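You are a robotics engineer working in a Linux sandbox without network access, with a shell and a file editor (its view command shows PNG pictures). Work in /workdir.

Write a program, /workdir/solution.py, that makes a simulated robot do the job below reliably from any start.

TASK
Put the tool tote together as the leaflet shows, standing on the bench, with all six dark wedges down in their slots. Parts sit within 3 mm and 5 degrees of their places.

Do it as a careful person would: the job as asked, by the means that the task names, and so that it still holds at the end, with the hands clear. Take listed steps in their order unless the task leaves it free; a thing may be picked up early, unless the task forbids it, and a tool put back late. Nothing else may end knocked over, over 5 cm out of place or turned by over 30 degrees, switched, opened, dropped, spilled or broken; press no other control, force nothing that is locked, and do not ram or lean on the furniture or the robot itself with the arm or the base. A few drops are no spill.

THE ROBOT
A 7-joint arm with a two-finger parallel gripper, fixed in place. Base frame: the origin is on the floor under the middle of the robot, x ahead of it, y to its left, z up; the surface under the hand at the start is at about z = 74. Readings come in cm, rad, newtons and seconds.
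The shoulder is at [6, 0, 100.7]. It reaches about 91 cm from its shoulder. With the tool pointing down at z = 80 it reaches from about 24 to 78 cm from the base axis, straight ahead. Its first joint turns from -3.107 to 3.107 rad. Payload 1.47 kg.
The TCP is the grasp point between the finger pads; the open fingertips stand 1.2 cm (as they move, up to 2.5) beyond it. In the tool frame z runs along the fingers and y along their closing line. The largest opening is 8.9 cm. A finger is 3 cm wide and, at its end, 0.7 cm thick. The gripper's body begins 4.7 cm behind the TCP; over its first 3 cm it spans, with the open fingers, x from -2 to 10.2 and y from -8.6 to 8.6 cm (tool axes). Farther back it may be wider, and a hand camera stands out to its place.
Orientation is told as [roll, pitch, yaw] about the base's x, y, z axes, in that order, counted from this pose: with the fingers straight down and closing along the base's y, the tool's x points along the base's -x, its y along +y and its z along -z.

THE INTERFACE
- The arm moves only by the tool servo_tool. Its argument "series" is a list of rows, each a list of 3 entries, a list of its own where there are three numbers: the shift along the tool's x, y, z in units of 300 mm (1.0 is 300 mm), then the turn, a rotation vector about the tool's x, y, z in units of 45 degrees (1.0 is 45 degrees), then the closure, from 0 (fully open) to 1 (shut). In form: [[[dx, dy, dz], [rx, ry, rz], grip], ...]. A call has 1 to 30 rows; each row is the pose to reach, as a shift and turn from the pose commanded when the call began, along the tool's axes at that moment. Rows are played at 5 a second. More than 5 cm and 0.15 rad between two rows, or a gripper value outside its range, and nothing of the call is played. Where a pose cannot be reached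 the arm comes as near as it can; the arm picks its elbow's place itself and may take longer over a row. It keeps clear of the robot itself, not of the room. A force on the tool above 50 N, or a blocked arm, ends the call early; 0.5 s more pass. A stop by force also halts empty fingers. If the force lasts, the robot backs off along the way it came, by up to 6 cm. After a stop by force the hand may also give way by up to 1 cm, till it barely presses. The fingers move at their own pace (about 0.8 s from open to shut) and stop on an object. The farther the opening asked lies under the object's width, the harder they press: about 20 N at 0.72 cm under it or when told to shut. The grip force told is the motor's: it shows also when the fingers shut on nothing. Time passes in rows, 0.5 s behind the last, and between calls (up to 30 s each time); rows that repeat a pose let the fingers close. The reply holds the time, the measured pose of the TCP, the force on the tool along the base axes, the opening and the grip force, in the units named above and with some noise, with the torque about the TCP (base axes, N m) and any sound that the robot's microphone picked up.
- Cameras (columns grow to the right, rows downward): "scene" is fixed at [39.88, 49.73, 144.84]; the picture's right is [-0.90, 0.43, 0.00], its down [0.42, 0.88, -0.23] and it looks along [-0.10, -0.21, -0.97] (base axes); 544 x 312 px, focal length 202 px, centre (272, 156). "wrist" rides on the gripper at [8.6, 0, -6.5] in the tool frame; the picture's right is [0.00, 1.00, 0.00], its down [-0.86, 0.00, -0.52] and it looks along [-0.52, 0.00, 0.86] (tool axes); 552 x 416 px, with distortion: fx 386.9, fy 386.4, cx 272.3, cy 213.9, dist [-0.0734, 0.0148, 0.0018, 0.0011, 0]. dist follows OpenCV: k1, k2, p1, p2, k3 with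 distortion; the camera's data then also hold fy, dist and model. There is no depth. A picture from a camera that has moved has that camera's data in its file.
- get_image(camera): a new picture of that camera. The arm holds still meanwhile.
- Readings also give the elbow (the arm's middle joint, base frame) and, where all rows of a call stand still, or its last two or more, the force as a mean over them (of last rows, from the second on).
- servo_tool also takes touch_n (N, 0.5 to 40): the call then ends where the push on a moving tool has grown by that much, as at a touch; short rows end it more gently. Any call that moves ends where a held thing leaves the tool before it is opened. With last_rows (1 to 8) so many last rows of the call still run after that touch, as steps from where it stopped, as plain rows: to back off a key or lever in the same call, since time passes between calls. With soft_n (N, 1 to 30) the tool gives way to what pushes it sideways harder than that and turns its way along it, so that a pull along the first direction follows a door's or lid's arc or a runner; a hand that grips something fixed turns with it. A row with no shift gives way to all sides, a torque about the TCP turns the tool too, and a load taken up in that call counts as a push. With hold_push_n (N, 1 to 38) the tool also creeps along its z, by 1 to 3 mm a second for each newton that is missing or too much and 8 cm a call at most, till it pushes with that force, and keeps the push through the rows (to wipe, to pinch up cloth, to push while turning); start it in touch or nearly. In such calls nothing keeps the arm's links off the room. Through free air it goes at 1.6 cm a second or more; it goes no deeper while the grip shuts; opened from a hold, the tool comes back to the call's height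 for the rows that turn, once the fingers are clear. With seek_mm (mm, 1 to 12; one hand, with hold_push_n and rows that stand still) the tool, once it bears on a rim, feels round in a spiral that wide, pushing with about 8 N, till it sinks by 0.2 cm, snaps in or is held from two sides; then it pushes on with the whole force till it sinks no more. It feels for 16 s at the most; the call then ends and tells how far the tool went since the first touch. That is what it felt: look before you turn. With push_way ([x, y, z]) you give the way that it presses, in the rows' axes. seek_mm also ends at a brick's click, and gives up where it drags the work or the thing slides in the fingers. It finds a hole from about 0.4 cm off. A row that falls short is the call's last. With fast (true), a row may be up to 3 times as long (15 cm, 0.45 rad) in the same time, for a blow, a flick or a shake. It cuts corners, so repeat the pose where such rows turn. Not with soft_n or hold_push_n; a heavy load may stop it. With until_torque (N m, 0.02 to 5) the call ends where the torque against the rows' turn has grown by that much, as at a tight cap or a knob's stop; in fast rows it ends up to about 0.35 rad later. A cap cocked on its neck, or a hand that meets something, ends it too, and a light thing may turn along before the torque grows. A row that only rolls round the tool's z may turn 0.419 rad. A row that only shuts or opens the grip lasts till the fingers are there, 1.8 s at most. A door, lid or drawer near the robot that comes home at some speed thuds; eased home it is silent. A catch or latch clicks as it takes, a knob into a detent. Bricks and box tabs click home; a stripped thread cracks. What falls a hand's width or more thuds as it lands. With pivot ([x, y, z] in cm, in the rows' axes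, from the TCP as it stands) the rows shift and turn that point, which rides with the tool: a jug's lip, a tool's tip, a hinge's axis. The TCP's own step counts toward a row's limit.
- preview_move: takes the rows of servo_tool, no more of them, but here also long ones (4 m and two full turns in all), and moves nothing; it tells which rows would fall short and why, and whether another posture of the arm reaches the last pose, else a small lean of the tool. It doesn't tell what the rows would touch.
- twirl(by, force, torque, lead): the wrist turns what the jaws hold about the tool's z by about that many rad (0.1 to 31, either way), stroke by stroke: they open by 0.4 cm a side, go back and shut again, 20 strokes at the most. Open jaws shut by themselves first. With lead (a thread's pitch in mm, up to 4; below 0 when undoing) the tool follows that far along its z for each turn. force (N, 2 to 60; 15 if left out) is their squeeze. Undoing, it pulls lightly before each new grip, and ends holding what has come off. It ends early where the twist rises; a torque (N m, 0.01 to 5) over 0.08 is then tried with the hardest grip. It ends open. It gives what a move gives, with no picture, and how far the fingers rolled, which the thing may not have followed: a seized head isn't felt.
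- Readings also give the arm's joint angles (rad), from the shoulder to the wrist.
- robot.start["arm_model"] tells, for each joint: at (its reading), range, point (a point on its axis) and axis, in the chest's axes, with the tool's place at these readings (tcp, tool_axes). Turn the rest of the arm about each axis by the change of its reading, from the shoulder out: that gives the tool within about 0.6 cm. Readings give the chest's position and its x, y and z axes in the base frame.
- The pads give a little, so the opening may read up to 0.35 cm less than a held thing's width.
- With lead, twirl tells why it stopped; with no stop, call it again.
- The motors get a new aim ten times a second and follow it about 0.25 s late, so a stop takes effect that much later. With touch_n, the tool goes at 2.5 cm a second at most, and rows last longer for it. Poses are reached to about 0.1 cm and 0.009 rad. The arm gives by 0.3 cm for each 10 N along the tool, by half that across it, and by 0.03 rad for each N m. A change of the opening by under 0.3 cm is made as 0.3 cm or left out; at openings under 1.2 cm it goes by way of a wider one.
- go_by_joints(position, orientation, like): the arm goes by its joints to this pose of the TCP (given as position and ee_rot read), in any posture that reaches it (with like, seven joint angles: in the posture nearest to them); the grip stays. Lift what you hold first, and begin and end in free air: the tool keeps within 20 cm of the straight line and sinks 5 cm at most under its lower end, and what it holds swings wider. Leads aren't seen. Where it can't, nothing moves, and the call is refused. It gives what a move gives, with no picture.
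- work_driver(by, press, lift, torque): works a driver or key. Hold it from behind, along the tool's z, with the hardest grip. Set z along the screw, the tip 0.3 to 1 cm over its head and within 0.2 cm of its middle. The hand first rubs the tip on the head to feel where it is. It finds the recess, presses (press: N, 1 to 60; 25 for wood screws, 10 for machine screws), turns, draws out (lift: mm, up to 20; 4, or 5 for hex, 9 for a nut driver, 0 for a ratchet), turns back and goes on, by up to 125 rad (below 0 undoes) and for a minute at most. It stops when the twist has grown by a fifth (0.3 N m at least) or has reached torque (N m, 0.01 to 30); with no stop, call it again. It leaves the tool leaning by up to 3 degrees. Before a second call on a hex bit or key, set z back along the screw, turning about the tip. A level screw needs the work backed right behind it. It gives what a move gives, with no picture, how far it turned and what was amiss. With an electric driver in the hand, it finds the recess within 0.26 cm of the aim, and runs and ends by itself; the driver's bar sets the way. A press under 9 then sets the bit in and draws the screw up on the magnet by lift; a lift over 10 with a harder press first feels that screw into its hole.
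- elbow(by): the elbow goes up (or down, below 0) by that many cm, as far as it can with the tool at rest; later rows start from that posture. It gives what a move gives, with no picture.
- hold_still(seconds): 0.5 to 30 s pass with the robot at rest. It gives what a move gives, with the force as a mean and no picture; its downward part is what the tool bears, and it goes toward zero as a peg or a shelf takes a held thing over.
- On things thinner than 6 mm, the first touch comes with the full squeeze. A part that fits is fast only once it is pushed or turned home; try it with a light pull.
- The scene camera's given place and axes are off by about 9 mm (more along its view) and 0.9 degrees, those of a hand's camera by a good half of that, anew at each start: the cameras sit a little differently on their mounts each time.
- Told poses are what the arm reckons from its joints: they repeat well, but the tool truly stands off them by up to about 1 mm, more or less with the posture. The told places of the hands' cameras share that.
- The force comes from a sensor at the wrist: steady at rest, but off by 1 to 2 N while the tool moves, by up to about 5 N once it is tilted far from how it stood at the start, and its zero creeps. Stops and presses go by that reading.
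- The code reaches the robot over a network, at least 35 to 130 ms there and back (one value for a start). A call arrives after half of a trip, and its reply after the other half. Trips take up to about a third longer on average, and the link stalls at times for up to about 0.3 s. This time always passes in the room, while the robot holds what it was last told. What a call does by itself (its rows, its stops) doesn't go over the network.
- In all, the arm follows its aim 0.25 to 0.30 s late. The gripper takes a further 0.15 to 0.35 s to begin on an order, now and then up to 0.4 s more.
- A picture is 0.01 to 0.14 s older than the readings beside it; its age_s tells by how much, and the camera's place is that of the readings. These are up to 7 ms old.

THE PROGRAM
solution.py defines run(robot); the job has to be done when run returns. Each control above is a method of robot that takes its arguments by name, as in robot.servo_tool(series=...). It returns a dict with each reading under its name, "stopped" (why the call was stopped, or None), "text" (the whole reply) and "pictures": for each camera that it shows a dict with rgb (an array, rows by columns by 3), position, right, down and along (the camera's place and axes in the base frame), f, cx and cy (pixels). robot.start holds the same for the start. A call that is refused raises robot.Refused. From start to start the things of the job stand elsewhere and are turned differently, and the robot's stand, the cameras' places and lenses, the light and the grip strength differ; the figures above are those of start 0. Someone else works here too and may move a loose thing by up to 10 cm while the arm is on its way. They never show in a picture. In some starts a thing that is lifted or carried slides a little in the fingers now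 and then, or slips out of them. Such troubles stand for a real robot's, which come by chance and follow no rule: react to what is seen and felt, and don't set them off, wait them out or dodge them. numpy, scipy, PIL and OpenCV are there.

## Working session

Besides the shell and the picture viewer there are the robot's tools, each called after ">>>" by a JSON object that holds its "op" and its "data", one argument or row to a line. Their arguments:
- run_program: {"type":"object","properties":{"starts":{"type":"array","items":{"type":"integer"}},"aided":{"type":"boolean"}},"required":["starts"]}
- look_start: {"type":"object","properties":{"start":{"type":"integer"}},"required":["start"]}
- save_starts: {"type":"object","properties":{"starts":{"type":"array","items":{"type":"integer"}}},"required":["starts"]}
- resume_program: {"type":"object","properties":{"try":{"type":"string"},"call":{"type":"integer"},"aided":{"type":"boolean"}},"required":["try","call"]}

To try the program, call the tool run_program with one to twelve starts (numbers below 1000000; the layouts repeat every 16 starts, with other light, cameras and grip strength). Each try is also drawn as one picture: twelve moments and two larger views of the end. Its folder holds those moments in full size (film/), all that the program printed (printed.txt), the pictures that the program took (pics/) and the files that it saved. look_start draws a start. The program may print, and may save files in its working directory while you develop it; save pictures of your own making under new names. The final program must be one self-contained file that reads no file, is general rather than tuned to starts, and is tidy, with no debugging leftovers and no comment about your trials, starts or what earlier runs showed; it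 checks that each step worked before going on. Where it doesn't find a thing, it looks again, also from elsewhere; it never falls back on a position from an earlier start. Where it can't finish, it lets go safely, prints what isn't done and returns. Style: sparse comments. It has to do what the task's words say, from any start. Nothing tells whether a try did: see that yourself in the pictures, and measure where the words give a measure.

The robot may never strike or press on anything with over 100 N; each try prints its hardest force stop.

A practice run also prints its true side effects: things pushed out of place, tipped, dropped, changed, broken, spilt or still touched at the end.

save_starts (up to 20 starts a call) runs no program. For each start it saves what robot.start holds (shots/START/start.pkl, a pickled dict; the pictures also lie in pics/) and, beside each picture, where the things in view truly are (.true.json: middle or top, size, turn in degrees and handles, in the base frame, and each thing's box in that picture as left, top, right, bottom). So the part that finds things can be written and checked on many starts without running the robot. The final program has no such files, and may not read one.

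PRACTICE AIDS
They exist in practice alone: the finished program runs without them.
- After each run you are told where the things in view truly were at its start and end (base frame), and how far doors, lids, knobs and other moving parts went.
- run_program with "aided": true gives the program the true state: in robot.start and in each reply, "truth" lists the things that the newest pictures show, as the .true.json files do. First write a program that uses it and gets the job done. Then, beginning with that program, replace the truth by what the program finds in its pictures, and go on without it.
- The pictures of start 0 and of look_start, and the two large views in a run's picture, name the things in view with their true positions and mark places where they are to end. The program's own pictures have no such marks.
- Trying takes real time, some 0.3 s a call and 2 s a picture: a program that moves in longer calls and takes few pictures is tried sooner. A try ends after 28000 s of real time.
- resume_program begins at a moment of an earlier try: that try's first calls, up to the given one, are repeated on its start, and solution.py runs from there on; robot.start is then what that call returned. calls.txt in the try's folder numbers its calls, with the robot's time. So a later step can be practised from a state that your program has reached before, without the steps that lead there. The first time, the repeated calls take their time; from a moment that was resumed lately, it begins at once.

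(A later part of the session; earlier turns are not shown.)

```bash
cd /workdir && wc -l src/*.py && ls runs | tail -20
```

```text
   261 src/10_geom.py
   394 src/20_vision.py
   183 src/30_arm.py
   257 src/40_bench.py
   315 src/45_lookout.py
   425 src/50_plan.py
   518 src/60_job.py
    74 src/x_base.py
  2427 total
024_start202
024_start203
024_start204
024_start205
024_start206
024_start207
024_start208
024_start209
025_start210
025_start211
025_start212
025_start213
025_start214
025_start215
025_start216
025_start217
025_start218
025_start219
025_start220
025_start221
```

```bash
cd /workdir && cat src/10_geom.py src/20_vision.py
```

```text
"""Assembles the tool tote: ends, four wedges, sides, dividers, handle bar, two wedges.

Lengths are in cm and angles in rad. A pose is a 4x4 matrix in the base frame.
"""
import collections
import contextlib
import functools
import itertools

import cv2
import numpy as np
from scipy.sparse import coo_matrix, csgraph
from scipy.spatial import ConvexHull
from scipy.spatial.transform import Rotation

# ---------------------------------------------------------------- geometry

X, Y, Z = np.eye(3)


def pose(R=np.eye(3), t=(0, 0, 0)):
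    T = np.eye(4)
    T[:3, :3], T[:3, 3] = R, t
    return T


def shift(*t):
    return pose(t=t if len(t) == 3 else t[0])


def spin(w):
    return pose(cv2.Rodrigues(np.array(w, float))[0])


def spin_about(point, w):
    return shift(point) @ spin(w) @ shift(-np.asarray(point))


def inv(T):
    return pose(T[:3, :3].T, -T[:3, :3].T @ T[:3, 3])


def rigid(T):
    """The pose freed of rounding errors."""
    u, _, v = np.linalg.svd(T[:3, :3])
    return pose(u @ v, T[:3, 3])


def carry(T, points):
    return np.asarray(points) @ T[:3, :3].T + T[:3, 3]


def rotvec(T):
    return Rotation.from_matrix(T[:3, :3]).as_rotvec()


def norm(v):
    return np.linalg.norm(v, axis=-1)


def unit(v):
    return v / np.maximum(norm(v), 1e-9)[..., None]


def wrap(angle):
    return (angle + np.pi) % (2 * np.pi) - np.pi


def heading(v):
    return np.arctan2(v[1], v[0])


def blend(A, B, k):
    D = inv(A) @ B
    return A @ shift(D[:3, 3] * k) @ spin(rotvec(D) * k)


def line(A, B, step=1.0, turn=0.1):
    """Poses from A (left out) to B."""
    D = inv(A) @ B
    n = int(max(norm(D[:3, 3]) / step, norm(rotvec(D)) / turn, 1) + 0.999)
    return [blend(A, B, k / n) for k in range(1, n + 1)]


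def box(x0, x1, y0, y1, z0, z1, z1_far=None):
    z2 = z1 if z1_far is None else z1_far
    return np.array([[x0, y0, z0], [x1, y0, z0], [x1, y1, z0], [x0, y1, z0],
                     [x0, y0, z1], [x1, y0, z1], [x1, y1, z2], [x0, y1, z2]], float)


def mirrored(blocks, axis):
    return blocks + [b * (1 - 2 * axis) for b in blocks]


def planes(blocks):
    a, b, c = (blocks[:, i] for i in ([0, 4, 0, 1, 2, 3], [1, 5, 1, 2, 3, 0], [2, 6, 5, 6, 7, 4]))
    normals = unit(np.cross(b - a, c - a))
    normals *= np.sign(((a - blocks.mean(1)[:, None]) * normals).sum(2))[..., None]
    return normals, (normals * a).sum(2)


def hidden(normals, offsets, points, eye):
    """Which points have one of these convex blocks between themselves and the eye."""
    flat = normals.reshape(-1, 3).T
    rate = ((eye - points) @ flat).reshape(len(points), -1, 6)
    rate[np.abs(rate) < 1e-9] = 1e-9
    t = (offsets - (points @ flat).reshape(rate.shape)) / rate
    return (np.where(rate < 0, t, 0).max(2).clip(0) < np.where(rate > 0, t, 1).min(2).clip(None, 1)).any(1)


def skin_of(blocks, spacing):
    points = []
    for b in blocks:
        counts = [int(norm(b[i] - b[0]) / spacing) + 2 for i in (1, 3, 4)]
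        u, v, w = (g.reshape(-1, 1) for g in np.meshgrid(*(np.linspace(0, 1, n) for n in counts)))
        low, high = ((b[k] * (1 - u) + b[k + 1] * u) * (1 - v) + (b[k + 3] * (1 - u) + b[k + 2] * u) * v for k in (0, 4))
        points.append((low * (1 - w) + high * w)[(np.c_[u, v, w] % 1 == 0).any(1)])
    points = np.concatenate(points)
    return points[np.unique((points * 4).round(), axis=0, return_index=True)[1]]


def underside(points, cell=1.0):
    """The lowest of these points over each cell of the ground."""
    points = points[np.argsort(points[:, 2])]
    return points[np.unique((points[:, :2] / cell).round(), axis=0, return_index=True)[1]]


class Solid:
    """A body made of convex blocks."""

    def __init__(self, blocks):
        self.blocks = np.array(blocks)
        self.normals, self.offsets = planes(self.blocks)
        self.skin = self.blocks.reshape(-1, 3)
        self.hull = self.skin[ConvexHull(self.skin).vertices]
        self.low, self.high = self.skin.min(0), self.skin.max(0)
        self.middle, self.radius = (self.low + self.high) / 2, norm(self.high - self.low) / 2

    def distance(self, points):
        heights = (points @ self.normals.reshape(-1, 3).T).reshape(*points.shape[:-1], *self.offsets.shape)
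        return (heights - self.offsets).max(-1).min(-1)

    def inside(self, points):
        return self.distance(points) < 1e-6

    def gap(self, other, T, most=4.0):
        """How far it is to another solid that stands at T in this one's frame."""
        if norm(carry(T, other.middle) - self.middle) > self.radius + other.radius + most:
            return most
        for solid, points in ((self, carry(T, other.skin)), (other, carry(inv(T), self.skin))):
            points = points[((points > solid.low - most) & (points < solid.high + most)).all(1)]
            if len(points) and most > 0:
                most = min(most, solid.distance(points).min())
        return most


class Shape(Solid):
    """A kind of thing, with points along its edges and over its skin.

    twins are the half turns that leave it the same, rests the ways it can lie on a bench.
    """

    def __init__(self, name, tone, blocks, twins=(), rests=(), spacing=0.12):
        super().__init__(blocks)
        self.name, self.tone = name, tone
        self.twins = [np.eye(4)] + [spin_about(self.middle, np.pi * axis) for axis in twins]
        self.rests = [self.set_down(spin(w)) for w in [(0, 0, 0), *rests]]
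        self.trace_edges(spacing)
        self.skin = skin_of(self.blocks, 1.2 if self.radius > 20 else 0.8)

    def set_down(self, T):
        x, y, _ = carry(T, self.middle)
        return shift(-x, -y, -carry(T, self.hull)[:, 2].min()) @ T

    def trace_edges(self, spacing):
        angles = (np.arange(24) + 0.37) * np.pi / 12
        pairs = [(i, (i + 1) % 4) for i in range(4)]
        pairs += [(i + 4, j + 4) for i, j in pairs] + [(i, i + 4) for i in range(4)]
        rows = []
        for block, (i, j) in itertools.product(self.blocks, pairs):
            length = norm(block[j] - block[i])
            if length < 0.2:
                continue
            n = max(1, int(length / spacing))
            along = (block[j] - block[i]) / length
            points = block[i] + np.outer((np.arange(n) + 0.5) / n * length, along)
            u = unit(np.cross(along, [0.3, 0.5, 0.8]))
            ring = np.outer(np.cos(angles), u) + np.outer(np.sin(angles), np.cross(along, u))
            for point, solid in zip(points, self.inside(points[:, None] + 0.01 * ring)):
                if solid.sum() not in (0, 12, 24):
                    rows.append([*point, *along, *unit(ring[~solid].mean(0)), np.cos(solid.mean() * np.pi)])
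        rows = np.array(rows)
        keys = np.c_[rows[:, :3] * 1.3 / spacing, np.abs(rows[:, 3:6]) * 5].round()
        rows = rows[np.sort(np.unique(keys, axis=0, return_index=True)[1])]
        self.edges, self.along, self.outward, self.sharpness = rows[:, :3], rows[:, 3:6], rows[:, 6:9], rows[:, 9]
        self.range = 11 / ((np.arange(len(rows)) * 0.618) % 1 + 0.01)  # from afar fewer points will do


def slotted_tip(x0, y, half, z0, z1):
    near, far, slot = 11.445, 12.725, 0.64
    return [box(x0, near, y - half, y + half, z0, z1), box(far, 14, y - half, y + half, z0, z1),
            box(near, far, y - half, y - slot, z0, z1), box(near, far, y + slot, y + half, z0, z1)]


def end_blocks():
    def roof(y):
        return 16.4 - (y - 2.6) * 7.2 / 4.3

    return [box(-1.7, 1.7, -6.9, 6.9, 0, 1.2), box(-0.7, 0.7, -6.9, 6.9, 1.2, 2.56),
            box(-0.7, 0.7, -1.26, 1.26, 2.56, 4.04), box(-0.7, 0.7, -2.6, 2.6, 4.04, 13.36),
            box(-0.7, 0.7, -2.6, 2.6, 15.04, 16.4), box(-0.7, -0.65, -1.24, 1.24, 13.36, 15.04),
            *mirrored([box(-0.7, 0.7, 1.24, 2.6, 13.36, 15.04), box(-0.7, 0.7, 3.94, 4.96, 2.56, 4.04),
                       box(-0.7, 0.7, 2.6, 4.96, 4.04, 16.4, roof(4.96)),
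                       box(-0.7, 0.2, 4.96, 6.24, 2.56, roof(4.96), roof(6.24)),
                       box(-0.7, 0.7, 6.24, 6.9, 2.56, roof(6.24), 9.2)], Y)]


def wedge_blocks():
    tip = np.r_[box(-0.4, 0.4, -0.4, 0.4, 0, 1)[:4], box(-0.585, 0.585, -0.585, 0.585, 0, 0.6)[4:]]
    return [box(-0.6, 0.6, -1.2, 1.2, 2.2, 4.2), box(-0.585, 0.585, -0.585, 0.585, 0.6, 2.2), tip]


def stand_blocks():
    cuts = [-16.2] + [(i - 2.5) * 5.6 + d for i in range(6) for d in (-0.67, 0.67)] + [16.2]
    return mirrored([box(-16.2, 16.2, 0.67, 1.8, 0, 2.8)], Y) + [
        box(a, b, -0.67, 0.67, 0, 2.8) for a, b in zip(cuts[::2], cuts[1::2])]


QUARTER = np.pi / 2
BOTTOM = Shape('bottom', 'beech', [box(-10, 10, -4.95, 4.95, 2.6, 4)] + mirrored(
    [box(5.2, 8, -4.95, 4.95, 0, 2.6)] + mirrored(slotted_tip(10, 2.6, 1.3, 2.6, 4), Y), X), [Z])
END = Shape('end', 'cherry', end_blocks(), [], [X * QUARTER, -X * QUARTER, Y * 1.637, Y * -1.637])
SIDE = Shape('side', 'cherry', [box(-10.45, 10.45, -0.6, 0.2, 0, 5.4), box(-2.76, 2.76, 0.2, 0.6, 0, 5.4)]
             + mirrored([box(4.04, 10.45, 0.2, 0.6, 0, 5.4)], X), [Y], [X * QUARTER, -X * QUARTER, Y * QUARTER])
DIVIDER = Shape('divider', 'pine', [box(-5.35, 5.35, -0.6, 0.6, 0, 4)], [X, Y, Z], [X * QUARTER, Y * QUARTER])
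HANDLE = Shape('handle bar', 'pine', mirrored(slotted_tip(0, 0, 1.2, 0, 1.6), X), [X, Y, Z],
               [X * QUARTER, Y * QUARTER])
WEDGE = Shape('wedge', 'walnut', wedge_blocks(), [Z], [Y * QUARTER, X * QUARTER, X * 1.222, X * np.pi], 0.08)
STAND = Shape('key stand', 'deal', stand_blocks(), [Z], spacing=0.2)
LEAFLET = Shape('leaflet', 'paper', [np.r_[box(-21, 21, -9.75, 9.65, 0, 1)[:4], box(-21, 21, 5.4, 5.6, 0, 26.3)[4:]]],
                spacing=0.4)


class Thing:
    def __init__(self, shape, T):
        self.shape, self.T = shape, T
        self.seat = None
        self.lost = False

    @property
    def middle(self):
        return carry(self.T, self.shape.middle)

    @property
    def corners(self):
        return carry(self.T, self.shape.hull)

    @property
    def skin(self):
        return carry(self.T, self.shape.skin)


# ---------------------------------------------------------------- vision

CAMERA = pose(Rotation.from_matrix([[0, -0.8558, -0.5172], [1, 0, 0], [0, -0.5172, 0.8558]]).as_matrix(),
              (8.63, 0, -6.41))
# Mean and spread of log(R/G), log(G/B) and log(G), counted from the bench's colour.
TONES = {
    'bench': [((0, 0, 0), (.02, .022, .2)), ((.02, .03, -.55), (.025, .035, .3))],
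    'grey': [((-.035, -.12, -.2), (.04, .05, .8))],
    'paper': [((-.045, -.1, .33), (.025, .035, .15))],
    'beech': [((.14, .165, .09), (.02, .027, .16)), ((.17, .21, -.55), (.045, .06, .35))],
    'cherry': [((.28, .22, -.2), (.035, .04, .22)), ((.35, .31, -.7), (.06, .08, .45))],
    'pine': [((.02, .063, .27), (.02, .02, .14)), ((.075, .145, -.35), (.035, .05, .27)),
             ((.14, .19, -.45), (.04, .04, .2))],
    'walnut': [((.2, .06, -.87), (.03, .03, .18)), ((.22, .14, -1.2), (.06, .07, .33))],
    'deal': [((.07, .175, .2), (.025, .027, .14)), ((.16, .32, -.55), (.05, .09, .35))],
}
WIDE = (20, 16, 12, 9, 7, 5, 4, 3, 2, 2)
ON_BENCH = np.array([3, 3, 0.02, 0.0005, 0.0005, 0.5])


def tip_reach(opening):
    return np.interp(opening, [0, 1.2, 2.7, 4.5, 6.7, 8.9], [2.45, 2.42, 2.36, 2.2, 1.8, 1.2])


def finger_blocks(opening, margin=0.0):
    y, tip, m = opening / 2, tip_reach(opening), margin
    return np.array(mirrored([box(-1.5 - m, 1.5 + m, y - m / 3, y + 0.75 + m, tip - 1.9, tip + m),
                              box(-1.5 - m, 1.5 + m, y - m / 3, y + 1.35 + m, -4.7, tip - 1.8 + m)], Y))


def sample(image, uv):
    flat = np.asarray(uv, np.float32).reshape(-1, 2)
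    pad = -len(flat) % 512
    grid = np.r_[flat, np.zeros((pad, 2), np.float32)].reshape(-1, 512, 2)
    out = cv2.remap(image, grid, None, cv2.INTER_LINEAR, borderMode=cv2.BORDER_REPLICATE)
    return out.reshape(-1, *image.shape[2:])[:len(flat)].reshape(*uv.shape[:-1], *image.shape[2:])


def tone_shares(colour, burnt):
    """How well each pixel suits each tone. Where a channel is burnt out, its colour is only a lower bound."""
    like = dict.fromkeys(TONES, 0)
    for tone, modes in TONES.items():
        for mean, spread in modes:
            off = (colour - np.float32(mean)) / np.float32(spread)
            off[burnt & (off < 0)] = 0
            like[tone] += (1 + np.einsum('ijk,ijk->ij', off, off) / 4) ** -4 / np.float32(np.prod(spread) ** 0.5)
    ground = like['bench'] + like['grey']
    rivals = 0.15 * (sum(like.values()) - ground)
    return {tone: l / (l + 0.01 + rivals + (ground - l if tone in ('bench', 'grey') else ground - 0.15 * l))
            for tone, l in like.items()}


class Camera:
    """What is learnt about a camera: how it sits on its mount and how it shows the bench."""

    def __init__(self):
        self.offset, self.bench = np.eye(4), None


class View:
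    def __init__(self, picture, camera, opening=None):
        self.camera, self.opening = camera, opening
        axes = np.c_[picture['right'], picture['down'], picture['along']]
        self.told = pose(Rotation.from_matrix(axes).as_matrix(), picture['position'])
        self.tool = self.told @ inv(CAMERA)
        self.focal = np.array([picture['f'], picture.get('fy', picture['f'])])
        self.centre = np.array([picture['cx'], picture['cy']]) - 0.5
        self.dist = picture.get('dist', np.zeros(5))
        rgb = np.asarray(picture['rgb'], np.float32)
        self.size = np.array(rgb.shape[1::-1])
        self.image = cv2.GaussianBlur(rgb, (0, 0), 0.6)
        log = np.log(cv2.GaussianBlur(rgb, (0, 0), 1.0) + 4)
        self.colour = np.dstack([log[..., 0] - log[..., 1], log[..., 1] - log[..., 2], log[..., 1]])
        self.shares = None

    @property
    def T(self):
        return self.told @ self.camera.offset

    def tone(self, name):
        if self.shares is None:
            colour = self.colour - self.camera.bench
            plain = (np.abs(colour) < [0.025, 0.03, 0.7]).all(2)
            if plain.mean() > 0.1:
                colour[..., 2] -= np.clip(np.percentile(colour[plain, 2], 60), -0.3, 0.3)
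            self.shares = tone_shares(colour, self.image[..., [0, 1, 1]] > 250)
            self.shares['paper'] = cv2.morphologyEx(  # the drawings on it count as paper
                self.shares['paper'], cv2.MORPH_CLOSE, cv2.getStructuringElement(cv2.MORPH_CROSS, (91, 91)))
        return self.shares[name]

    def project(self, points):
        c = carry(inv(self.T), points)
        depth = np.maximum(c[..., 2], 1)
        x, y = c[..., 0] / depth, c[..., 1] / depth
        k1, k2, p1, p2, k3 = self.dist
        r2 = np.minimum(x * x + y * y, 2)
        gain = 1 + r2 * (k1 + r2 * (k2 + r2 * k3))
        uv = np.stack([x * gain + 2 * p1 * x * y + p2 * (r2 + 2 * x * x),
                       y * gain + p1 * (r2 + 2 * y * y) + 2 * p2 * x * y], -1) * self.focal + self.centre
        return uv, (c[..., 2] > 3) & (uv > 4).all(-1) & (uv < self.size - 5).all(-1)

    def outline(self, blocks):
        mask = np.zeros(self.size[::-1], np.uint8)
        for block in blocks:
< truncated lines 367-387 >
...pe.radius + k * shape.radius + 1
            if len(index) and near and other is not thing:
                back = inv(other.T)
                index = index[~hidden(other.shape.normals, other.shape.offsets,
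                                      carry(back @ T, lifted[index]), carry(back, eye))]
        return index

    def match(self, shape, T, index, span):
        """Seeks each edge point across its edge: offset (px), weight, slope (px per cm), support, rim."""
        points, along, outward = carry(T, shape.edges[index]), *(
            v[index] @ T[:3, :3].T for v in (shape.along, shape.outward))
        rays = points - self.T[:3, 3]
        across = unit(np.cross(rays, along))
        across *= np.where((across * outward).sum(1) < 0, -1, 1)[:, None]
        rim = np.abs((unit(np.cross(across, along)) * outward).sum(1)) < shape.sharpness[index]
        uv, framed = self.project(points)
        tangent = unit(self.project(points + 0.02 * along)[0] - uv)
        normal = tangent[:, ::-1] * [1, -1]
        gain = ((self.project(points + 0.02 * across)[0] - uv) * normal).sum(1) / 0.02
        normal *= np.sign(gain)[:, None]
        steps = np.arange(-span - 2.5, span + 2.6, 0.5)
        spots = uv[:, None] + normal[:, None] * steps[:, None]
        profile = sum(sample(self.image, spots + k * tangent[:, None]) for k in (-1.5, 0, 1.5)) / 3
        slope = norm(profile[:, 5:-3] - profile[:, 3:-5]) / np.sqrt(profile[:, 4:-4].mean(2) / 120 + 0.1)
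        tone = sample(self.tone(shape.tone), spots)
        inner, outer, steps = tone[:, :-8], tone[:, 8:], steps[4:-4]
        fitting = np.where(rim[:, None], (0.15 + 0.85 * inner) * (1 - 0.6 * outer),
                           0.15 + 0.85 * np.minimum(inner, outer))
        if span > 6:  # from afar only the outline can be told from other edges
            fitting = rim[:, None] * np.clip(1.6 * inner, 0, 1) * np.clip(1 - 1.6 * outer, 0, 1)
        merit = slope / (slope + 15) * fitting * np.exp(-0.5 * (steps / (0.6 * span)) ** 2)
        merit = merit[:, 1:-1] * ((slope[:, 1:-1] > slope[:, :-2]) & (slope[:, 1:-1] >= slope[:, 2:]))
        i, j = np.arange(len(index)), merit.argmax(1) + 1
        a, b, c = slope[i, j - 1], slope[i, j], slope[i, j + 1]
        found = framed & (merit.max(1) > 0)
        offset = np.where(found, steps[j] + 0.25 * (a - c) / np.minimum(a - 2 * b + c, -1e-6), span)
        weight = found * np.clip(b / 20, 0, 1) ** 2 * np.clip(fitting[i, j] * 2.5, 0, 1)
        support = found * np.clip((b - 3) / 7, 0, 1) * np.exp(-0.5 * (offset / np.maximum(0.9, 0.037 * np.abs(gain))) ** 2)
        support *= np.clip(0.2 + 2 * inner[i, j], 0, 1)
        shaded = outward[:, 2] < -0.4  # lower edges merge with the shadow
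        weight *= np.where(shaded, 0.3, 1) / (1 + (offset / ((0.7 if span > 6 else 0.3) * span)) ** 2) ** 2
        return offset, weight, across * np.abs(gain)[:, None], support, rim & ~shaded


class Fit:
    """Draws the edges of things that move as one onto those in some pictures.

    spread holds what is known beforehand: three shifts and three turns, about the axes of the pose `about`.
    """

    def __init__(self, things, views, others, spread=ON_BENCH, about=None, spans=(6, 5, 4, 3, 2, 2), move=np.eye(4)):
        about = shift(things[0].T[:3, 3]) if about is None else about
        others = [other for other in others if other not in things]
        back, stiffness = inv(about), np.diag(np.asarray(spread, float) ** -2)
        for step, span in enumerate(spans):
            if step in (0, len(spans) - 2):
                group = [Thing(thing.shape, move @ thing.T) for thing in things]
                seen = [(view, thing, view.visible(moved, others + group))
                        for view in views for thing, moved in zip(things, group)]
            so_far = back @ move @ about
            H, g = stiffness.copy(), -stiffness @ np.r_[so_far[:3, 3], rotvec(so_far)]
            support, rims = [np.zeros(0)], [np.zeros(0, bool)]
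            for view, thing, index in seen:
                if len(index) > 3:
                    offset, weight, slope, good, rim = view.match(thing.shape, move @ thing.T, index, span)
                    slope = slope @ about[:3, :3]
                    J = np.c_[slope, np.cross(carry(back @ move @ thing.T, thing.shape.edges[index]), slope)]
                    H += J.T @ (J * weight[:, None])
                    g += J.T @ (weight * offset)
                    support.append(good)
                    rims.append(rim)
            change = np.linalg.solve(H, g)
            move = rigid(about @ shift(change[:3]) @ spin(change[3:]) @ back @ move)
        support, rims = np.concatenate(support), np.concatenate(rims)
        self.move, self.T = move, rigid(move @ things[0].T)
        self.count, self.total = rims.sum(), support.sum()
        self.score = support[rims].sum() / (self.count + 3)
        self.merit = self.total * self.score


def bench_colour(colours):
    """The commonest warm colour among these."""
    colours = colours[(colours[:, 0] > -0.05) & (colours[:, 1] > 0.02)]
    colours = colours[::max(1, len(colours) // 1500)] / [0.015, 0.02, 0.25]
    near = norm(colours[:, None] - colours) < 1.5
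    return np.float32(np.median(colours[near[near.sum(1).argmax()]], 0) * [0.015, 0.02, 0.25])


def calibrate(camera, things, views, spans):
    """Fits the camera's offset together with the things' places. Returns how far the bench's height moved."""
    rise = 0.0
    for span in spans:
        n = 7 + 3 * len(things)
        H, g = np.diag(np.r_[[4.0] * 3, [1e4] * 3, 4.0, np.ones(n - 7)]), np.zeros(n)
        for view, (k, thing) in itertools.product(views, enumerate(things)):
            index = view.visible(thing, things)
            if len(index) < 10:
                continue
            offset, weight, slope, _, _ = view.match(thing.shape, thing.T, index, span)
            points = carry(thing.T, thing.shape.edges[index])
            local = slope @ view.T[:3, :3]
            J = np.zeros((len(index), n))
            J[:, :7] = np.c_[-local, -np.cross(carry(inv(view.T), points), local), slope[:, 2]]
            J[:, 7 + 3 * k:10 + 3 * k] = np.c_[slope[:, :2], np.cross(points - thing.T[:3, 3], slope)[:, 2]]
            H += J.T @ (J * weight[:, None])
            g += J.T @ (weight * offset)
        change = np.linalg.solve(H, g)
        camera.offset = camera.offset @ shift(change[:3]) @ spin(change[3:6])
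        for thing, (x, y, turn) in zip(things, change[7:].reshape(-1, 3)):
            thing.T = shift(x, y, change[6]) @ spin_about(thing.T[:3, 3], turn * Z) @ thing.T
        rise += change[6]
    return rise


def floor_grid(low, high, cell):
    return np.stack(np.meshgrid(*(np.arange(a, b, cell) for a, b in zip(low, high))), -1)


def at_height(grid, z):
    return np.concatenate([grid, np.full((*grid.shape[:-1], 1), z)], -1)


def same_both_ways(shape, T):
    return any(abs(rotvec(T @ twin @ inv(T))[2]) > 3 for twin in shape.twins)


def template_peaks(shape, rest, evidence, grid, allowed, count):
    """Allowed places on the grid where slices of the resting shape agree with evidence(height)."""
    cell = grid[0, 1, 0] - grid[0, 0, 0]
    hull = carry(rest, shape.hull)
    top, reach = hull[:, 2].max(), norm(hull[:, :2]).max()
    half = int((reach + 1.5) / cell) + 1
    patch = floor_grid([-half * cell] * 2, [(half + 0.5) * cell] * 2, cell / 2)[:4 * half + 1, :4 * half + 1]
    layers = []
    for z in [top - 0.1, 0.55 * top, 0.2 * top][:3 if top > 2 else 1]:
        solid = shape.inside(carry(inv(rest), at_height(patch, z))).astype(np.float32)
        ring = cv2.dilate(solid, np.ones((2 * int(2 / cell) + 1,) * 2)) - cv2.dilate(solid, np.ones((3, 3)))
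        kernel = solid / solid.sum() - (0.3 if layers else 0.7) * ring / ring.sum()
        layers.append((kernel * (0.5 if layers else 1), evidence(z)))
    halves = same_both_ways(shape, rest) or top > 5
    turns = np.arange(0, np.pi if halves else 2 * np.pi, min(0.26, 1.0 / reach))
    best, best_turn = np.full(grid.shape[:2], -9, np.float32), np.zeros(grid.shape[:2])
    for turn in turns:
        warp = cv2.getRotationMatrix2D((2 * half, 2 * half), -np.degrees(turn), 1)
        score = 0
        for kernel, layer in layers:
            turned = cv2.blur(cv2.warpAffine(kernel, warp, kernel.shape), (3, 3))[::2, ::2] * 4
            score = score + cv2.filter2D(layer, -1, turned, borderType=cv2.BORDER_CONSTANT)
        best_turn[score > best] = turn
        best = np.maximum(best, score)
    best *= allowed * 2 / (len(layers) + 1)
    peaks = []
    for _ in range(count):
        cell_index = np.unravel_index(best.argmax(), best.shape)
        peaks.append((best[cell_index], shift(*grid[cell_index], 0) @ spin(best_turn[cell_index] * Z) @ rest))
        best[norm(grid - grid[cell_index]) < max(1.5, 0.4 * reach)] = -9
    return peaks


def evidence_for(shape, views, others, grid, level):
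    """How far the pictures agree that the shape's colour is at some height over the grid."""
    maps = []
    for view in views:
        free = 1 - view.outline(view.fingers()).astype(np.float32)
        for other in others:
            covered = cv2.dilate(view.outline(carry(other.T, other.shape.blocks)), np.ones((5, 5)))
            free *= 1 - covered * (1 if other.shape is LEAFLET else np.minimum(1, 3 * view.tone(other.shape.tone)))
        maps.append(np.dstack([free * view.tone(shape.tone), free]))

    def evidence(z):
        total = np.zeros((*grid.shape[:2], 2))
        for view, both in zip(views, maps):
            uv, framed = view.project(at_height(grid, level + z))
            total = total + sample(both, uv) * framed[..., None]
        return (total[..., 0] / (total[..., 1] + 0.4)).astype(np.float32)

    return evidence


def turned_round(shape, T):
    return spin_about(carry(T, shape.middle), np.pi * Z) @ T


def best_facing(shape, fit, views, others):
    """Some things look much the same both ways round: takes the way that shows more of their edges."""
    if same_both_ways(shape, fit.T):
        return fit
    spans = (3, 2, 2) if fit.score > 0.7 else WIDE
    other_way = Fit([Thing(shape, turned_round(shape, fit.T))], views, others, spans=spans)
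    return max(fit, other_way, key=lambda f: f.total)


def overlap(shape, T, other):
    return other.shape.inside(carry(inv(other.T) @ T, shape.skin)).mean()


def tumbled_poses(shape, views, others, spot, radius, count=5):
    """Poses at any height and any way up in which the shape fills a space that has its colour in the pictures."""
    cell, reach, dice = 0.25 if shape is WEDGE else 0.4, radius + shape.radius, np.random.default_rng(0)
    grid = floor_grid(spot[:2] - reach, spot[:2] + reach, cell)
    evidence = evidence_for(shape, views, others, grid, spot[2])
    space = np.pad(np.array([evidence((k + 0.5) * cell).T for k in range(int(22 / cell))]).transpose(1, 2, 0) ** 3, 1)
    origin = np.r_[grid[0, 0] - cell, spot[2] - cell / 2]
    cells = np.argwhere(space > 0.1)
    for other in others:
        near = cells[norm(origin + cells * cell - other.middle) < other.shape.radius]
        space[tuple(near[other.shape.inside(carry(inv(other.T), origin + near * cell))].T)] = 0
    cells = np.argwhere(space >= 0.5 * space.max())
    points = 0.95 * (dice.permutation(shape.skin)[:60] - shape.middle)

    def filled(middles, turns):
        index = ((middles[:, None] + points @ turns.transpose(0, 2, 1) - origin) / cell).round().astype(int)
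        return space[tuple(np.clip(index, 0, np.array(space.shape) - 1).T)].mean(0)

    middles, turns = origin + dice.choice(cells, 20000) * cell, Rotation.random(20000, dice).as_matrix()
    scores = filled(middles, turns)
    for step in np.geomspace(1.2, 0.1, 80):
        keep = np.argsort(-scores)[:400]
        middles, turns, scores = middles[keep], turns[keep], scores[keep]
        sways = dice.normal(0, step, (400, 3)) / np.maximum(1, norm(np.cross(points[:, None], np.eye(3))).max(0))
        moved = middles + dice.normal(0, step / 2, (400, 3)), turns @ Rotation.from_rotvec(sways).as_matrix()
        better = filled(*moved) > scores
        middles[better], turns[better] = moved[0][better], moved[1][better]
        scores = filled(middles, turns)
    found = []
    for k in np.argsort(-scores):
        T = pose(turns[k], middles[k]) @ shift(-shape.middle)
        if len(found) < count and all(norm(carry(T @ twin, shape.hull) - carry(other, shape.hull)).max() > 1
                                      for other in found for twin in shape.twins):
            found.append(T)
    return found


def search(shape, views, others, spot, radius, rests):
    """Fits of the shape where it may rest within radius of a spot and at its height, best first."""
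    reach = radius + shape.radius + 2
    grid = floor_grid(spot[:2] - reach, spot[:2] + reach, 0.3 if shape is WEDGE else 0.4)
    evidence = functools.lru_cache(None)(evidence_for(shape, views, others, grid, spot[2]))
    allowed, fits = norm(grid - spot[:2]) < radius, []
    count = 12 if len(rests) == 1 else 3
    peaks = [peak for rest in rests for peak in template_peaks(shape, rest, evidence, grid, allowed, count)]
    for merit, T in sorted(peaks, key=lambda peak: -peak[0]):
        if merit > 0.12:
            fit = best_facing(shape, Fit([Thing(shape, shift(spot[2] * Z) @ T)], views, others, spans=WIDE), views, others)
            if fit.count > 20 and all(overlap(shape, fit.T, other) < 0.1 for other in others):
                fits.append(fit)
                if fit.score > 0.8 and len(rests) == 1:
                    break
    return sorted(fits, key=lambda f: -f.score)


def leaflet_pose(views, frame):
    """The leaflet's pose behind the frame, where its face covers the paper in the pictures best, or None."""
    x, up = np.array(list(itertools.product((0, 3, 8, 14, 18, 20.3, 21.7, 24), (-3, -0.7, 0.7, 3, 7, 12, 18)))).T
    points = np.concatenate(mirrored([np.c_[x, -9.75 + 0.5 * up, np.maximum(0, 0.866 * up)]], X))
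    inside = np.tile((x < 21) & (up > 0), 2)
    T, size = frame @ shift(28, 0, 0) @ spin(-QUARTER * Z), np.array([24, 14, 0.5])
    for counts in (25, 17, 11), (7, 7, 7), (7, 7, 7):
        steps = itertools.product(*(np.linspace(-most, most, n) for most, n in zip(size, counts)))
        poses = np.array([T @ shift(u, v, 0) @ spin(turn * Z) for u, v, turn in steps])
        paper = seen = 0
        for view in views:
            uv, framed = view.project(points @ poses[:, :3, :3].transpose(0, 2, 1) + poses[:, None, :3, 3])
            framed = framed * (1 - sample(view.outline(view.fingers()), uv))
            paper, seen = paper + framed * sample(view.tone('paper'), uv), seen + framed
        share = (paper + 0.1) / (seen + 0.3)
        scores = share[:, inside].mean(1) - share[:, ~inside].mean(1)
        T, size = poses[scores.argmax()], 3 * size / (np.array(counts) - 1)
    return Fit([Thing(LEAFLET, T)], views, [], spans=WIDE).T if scores.max() > 0.35 else None
```

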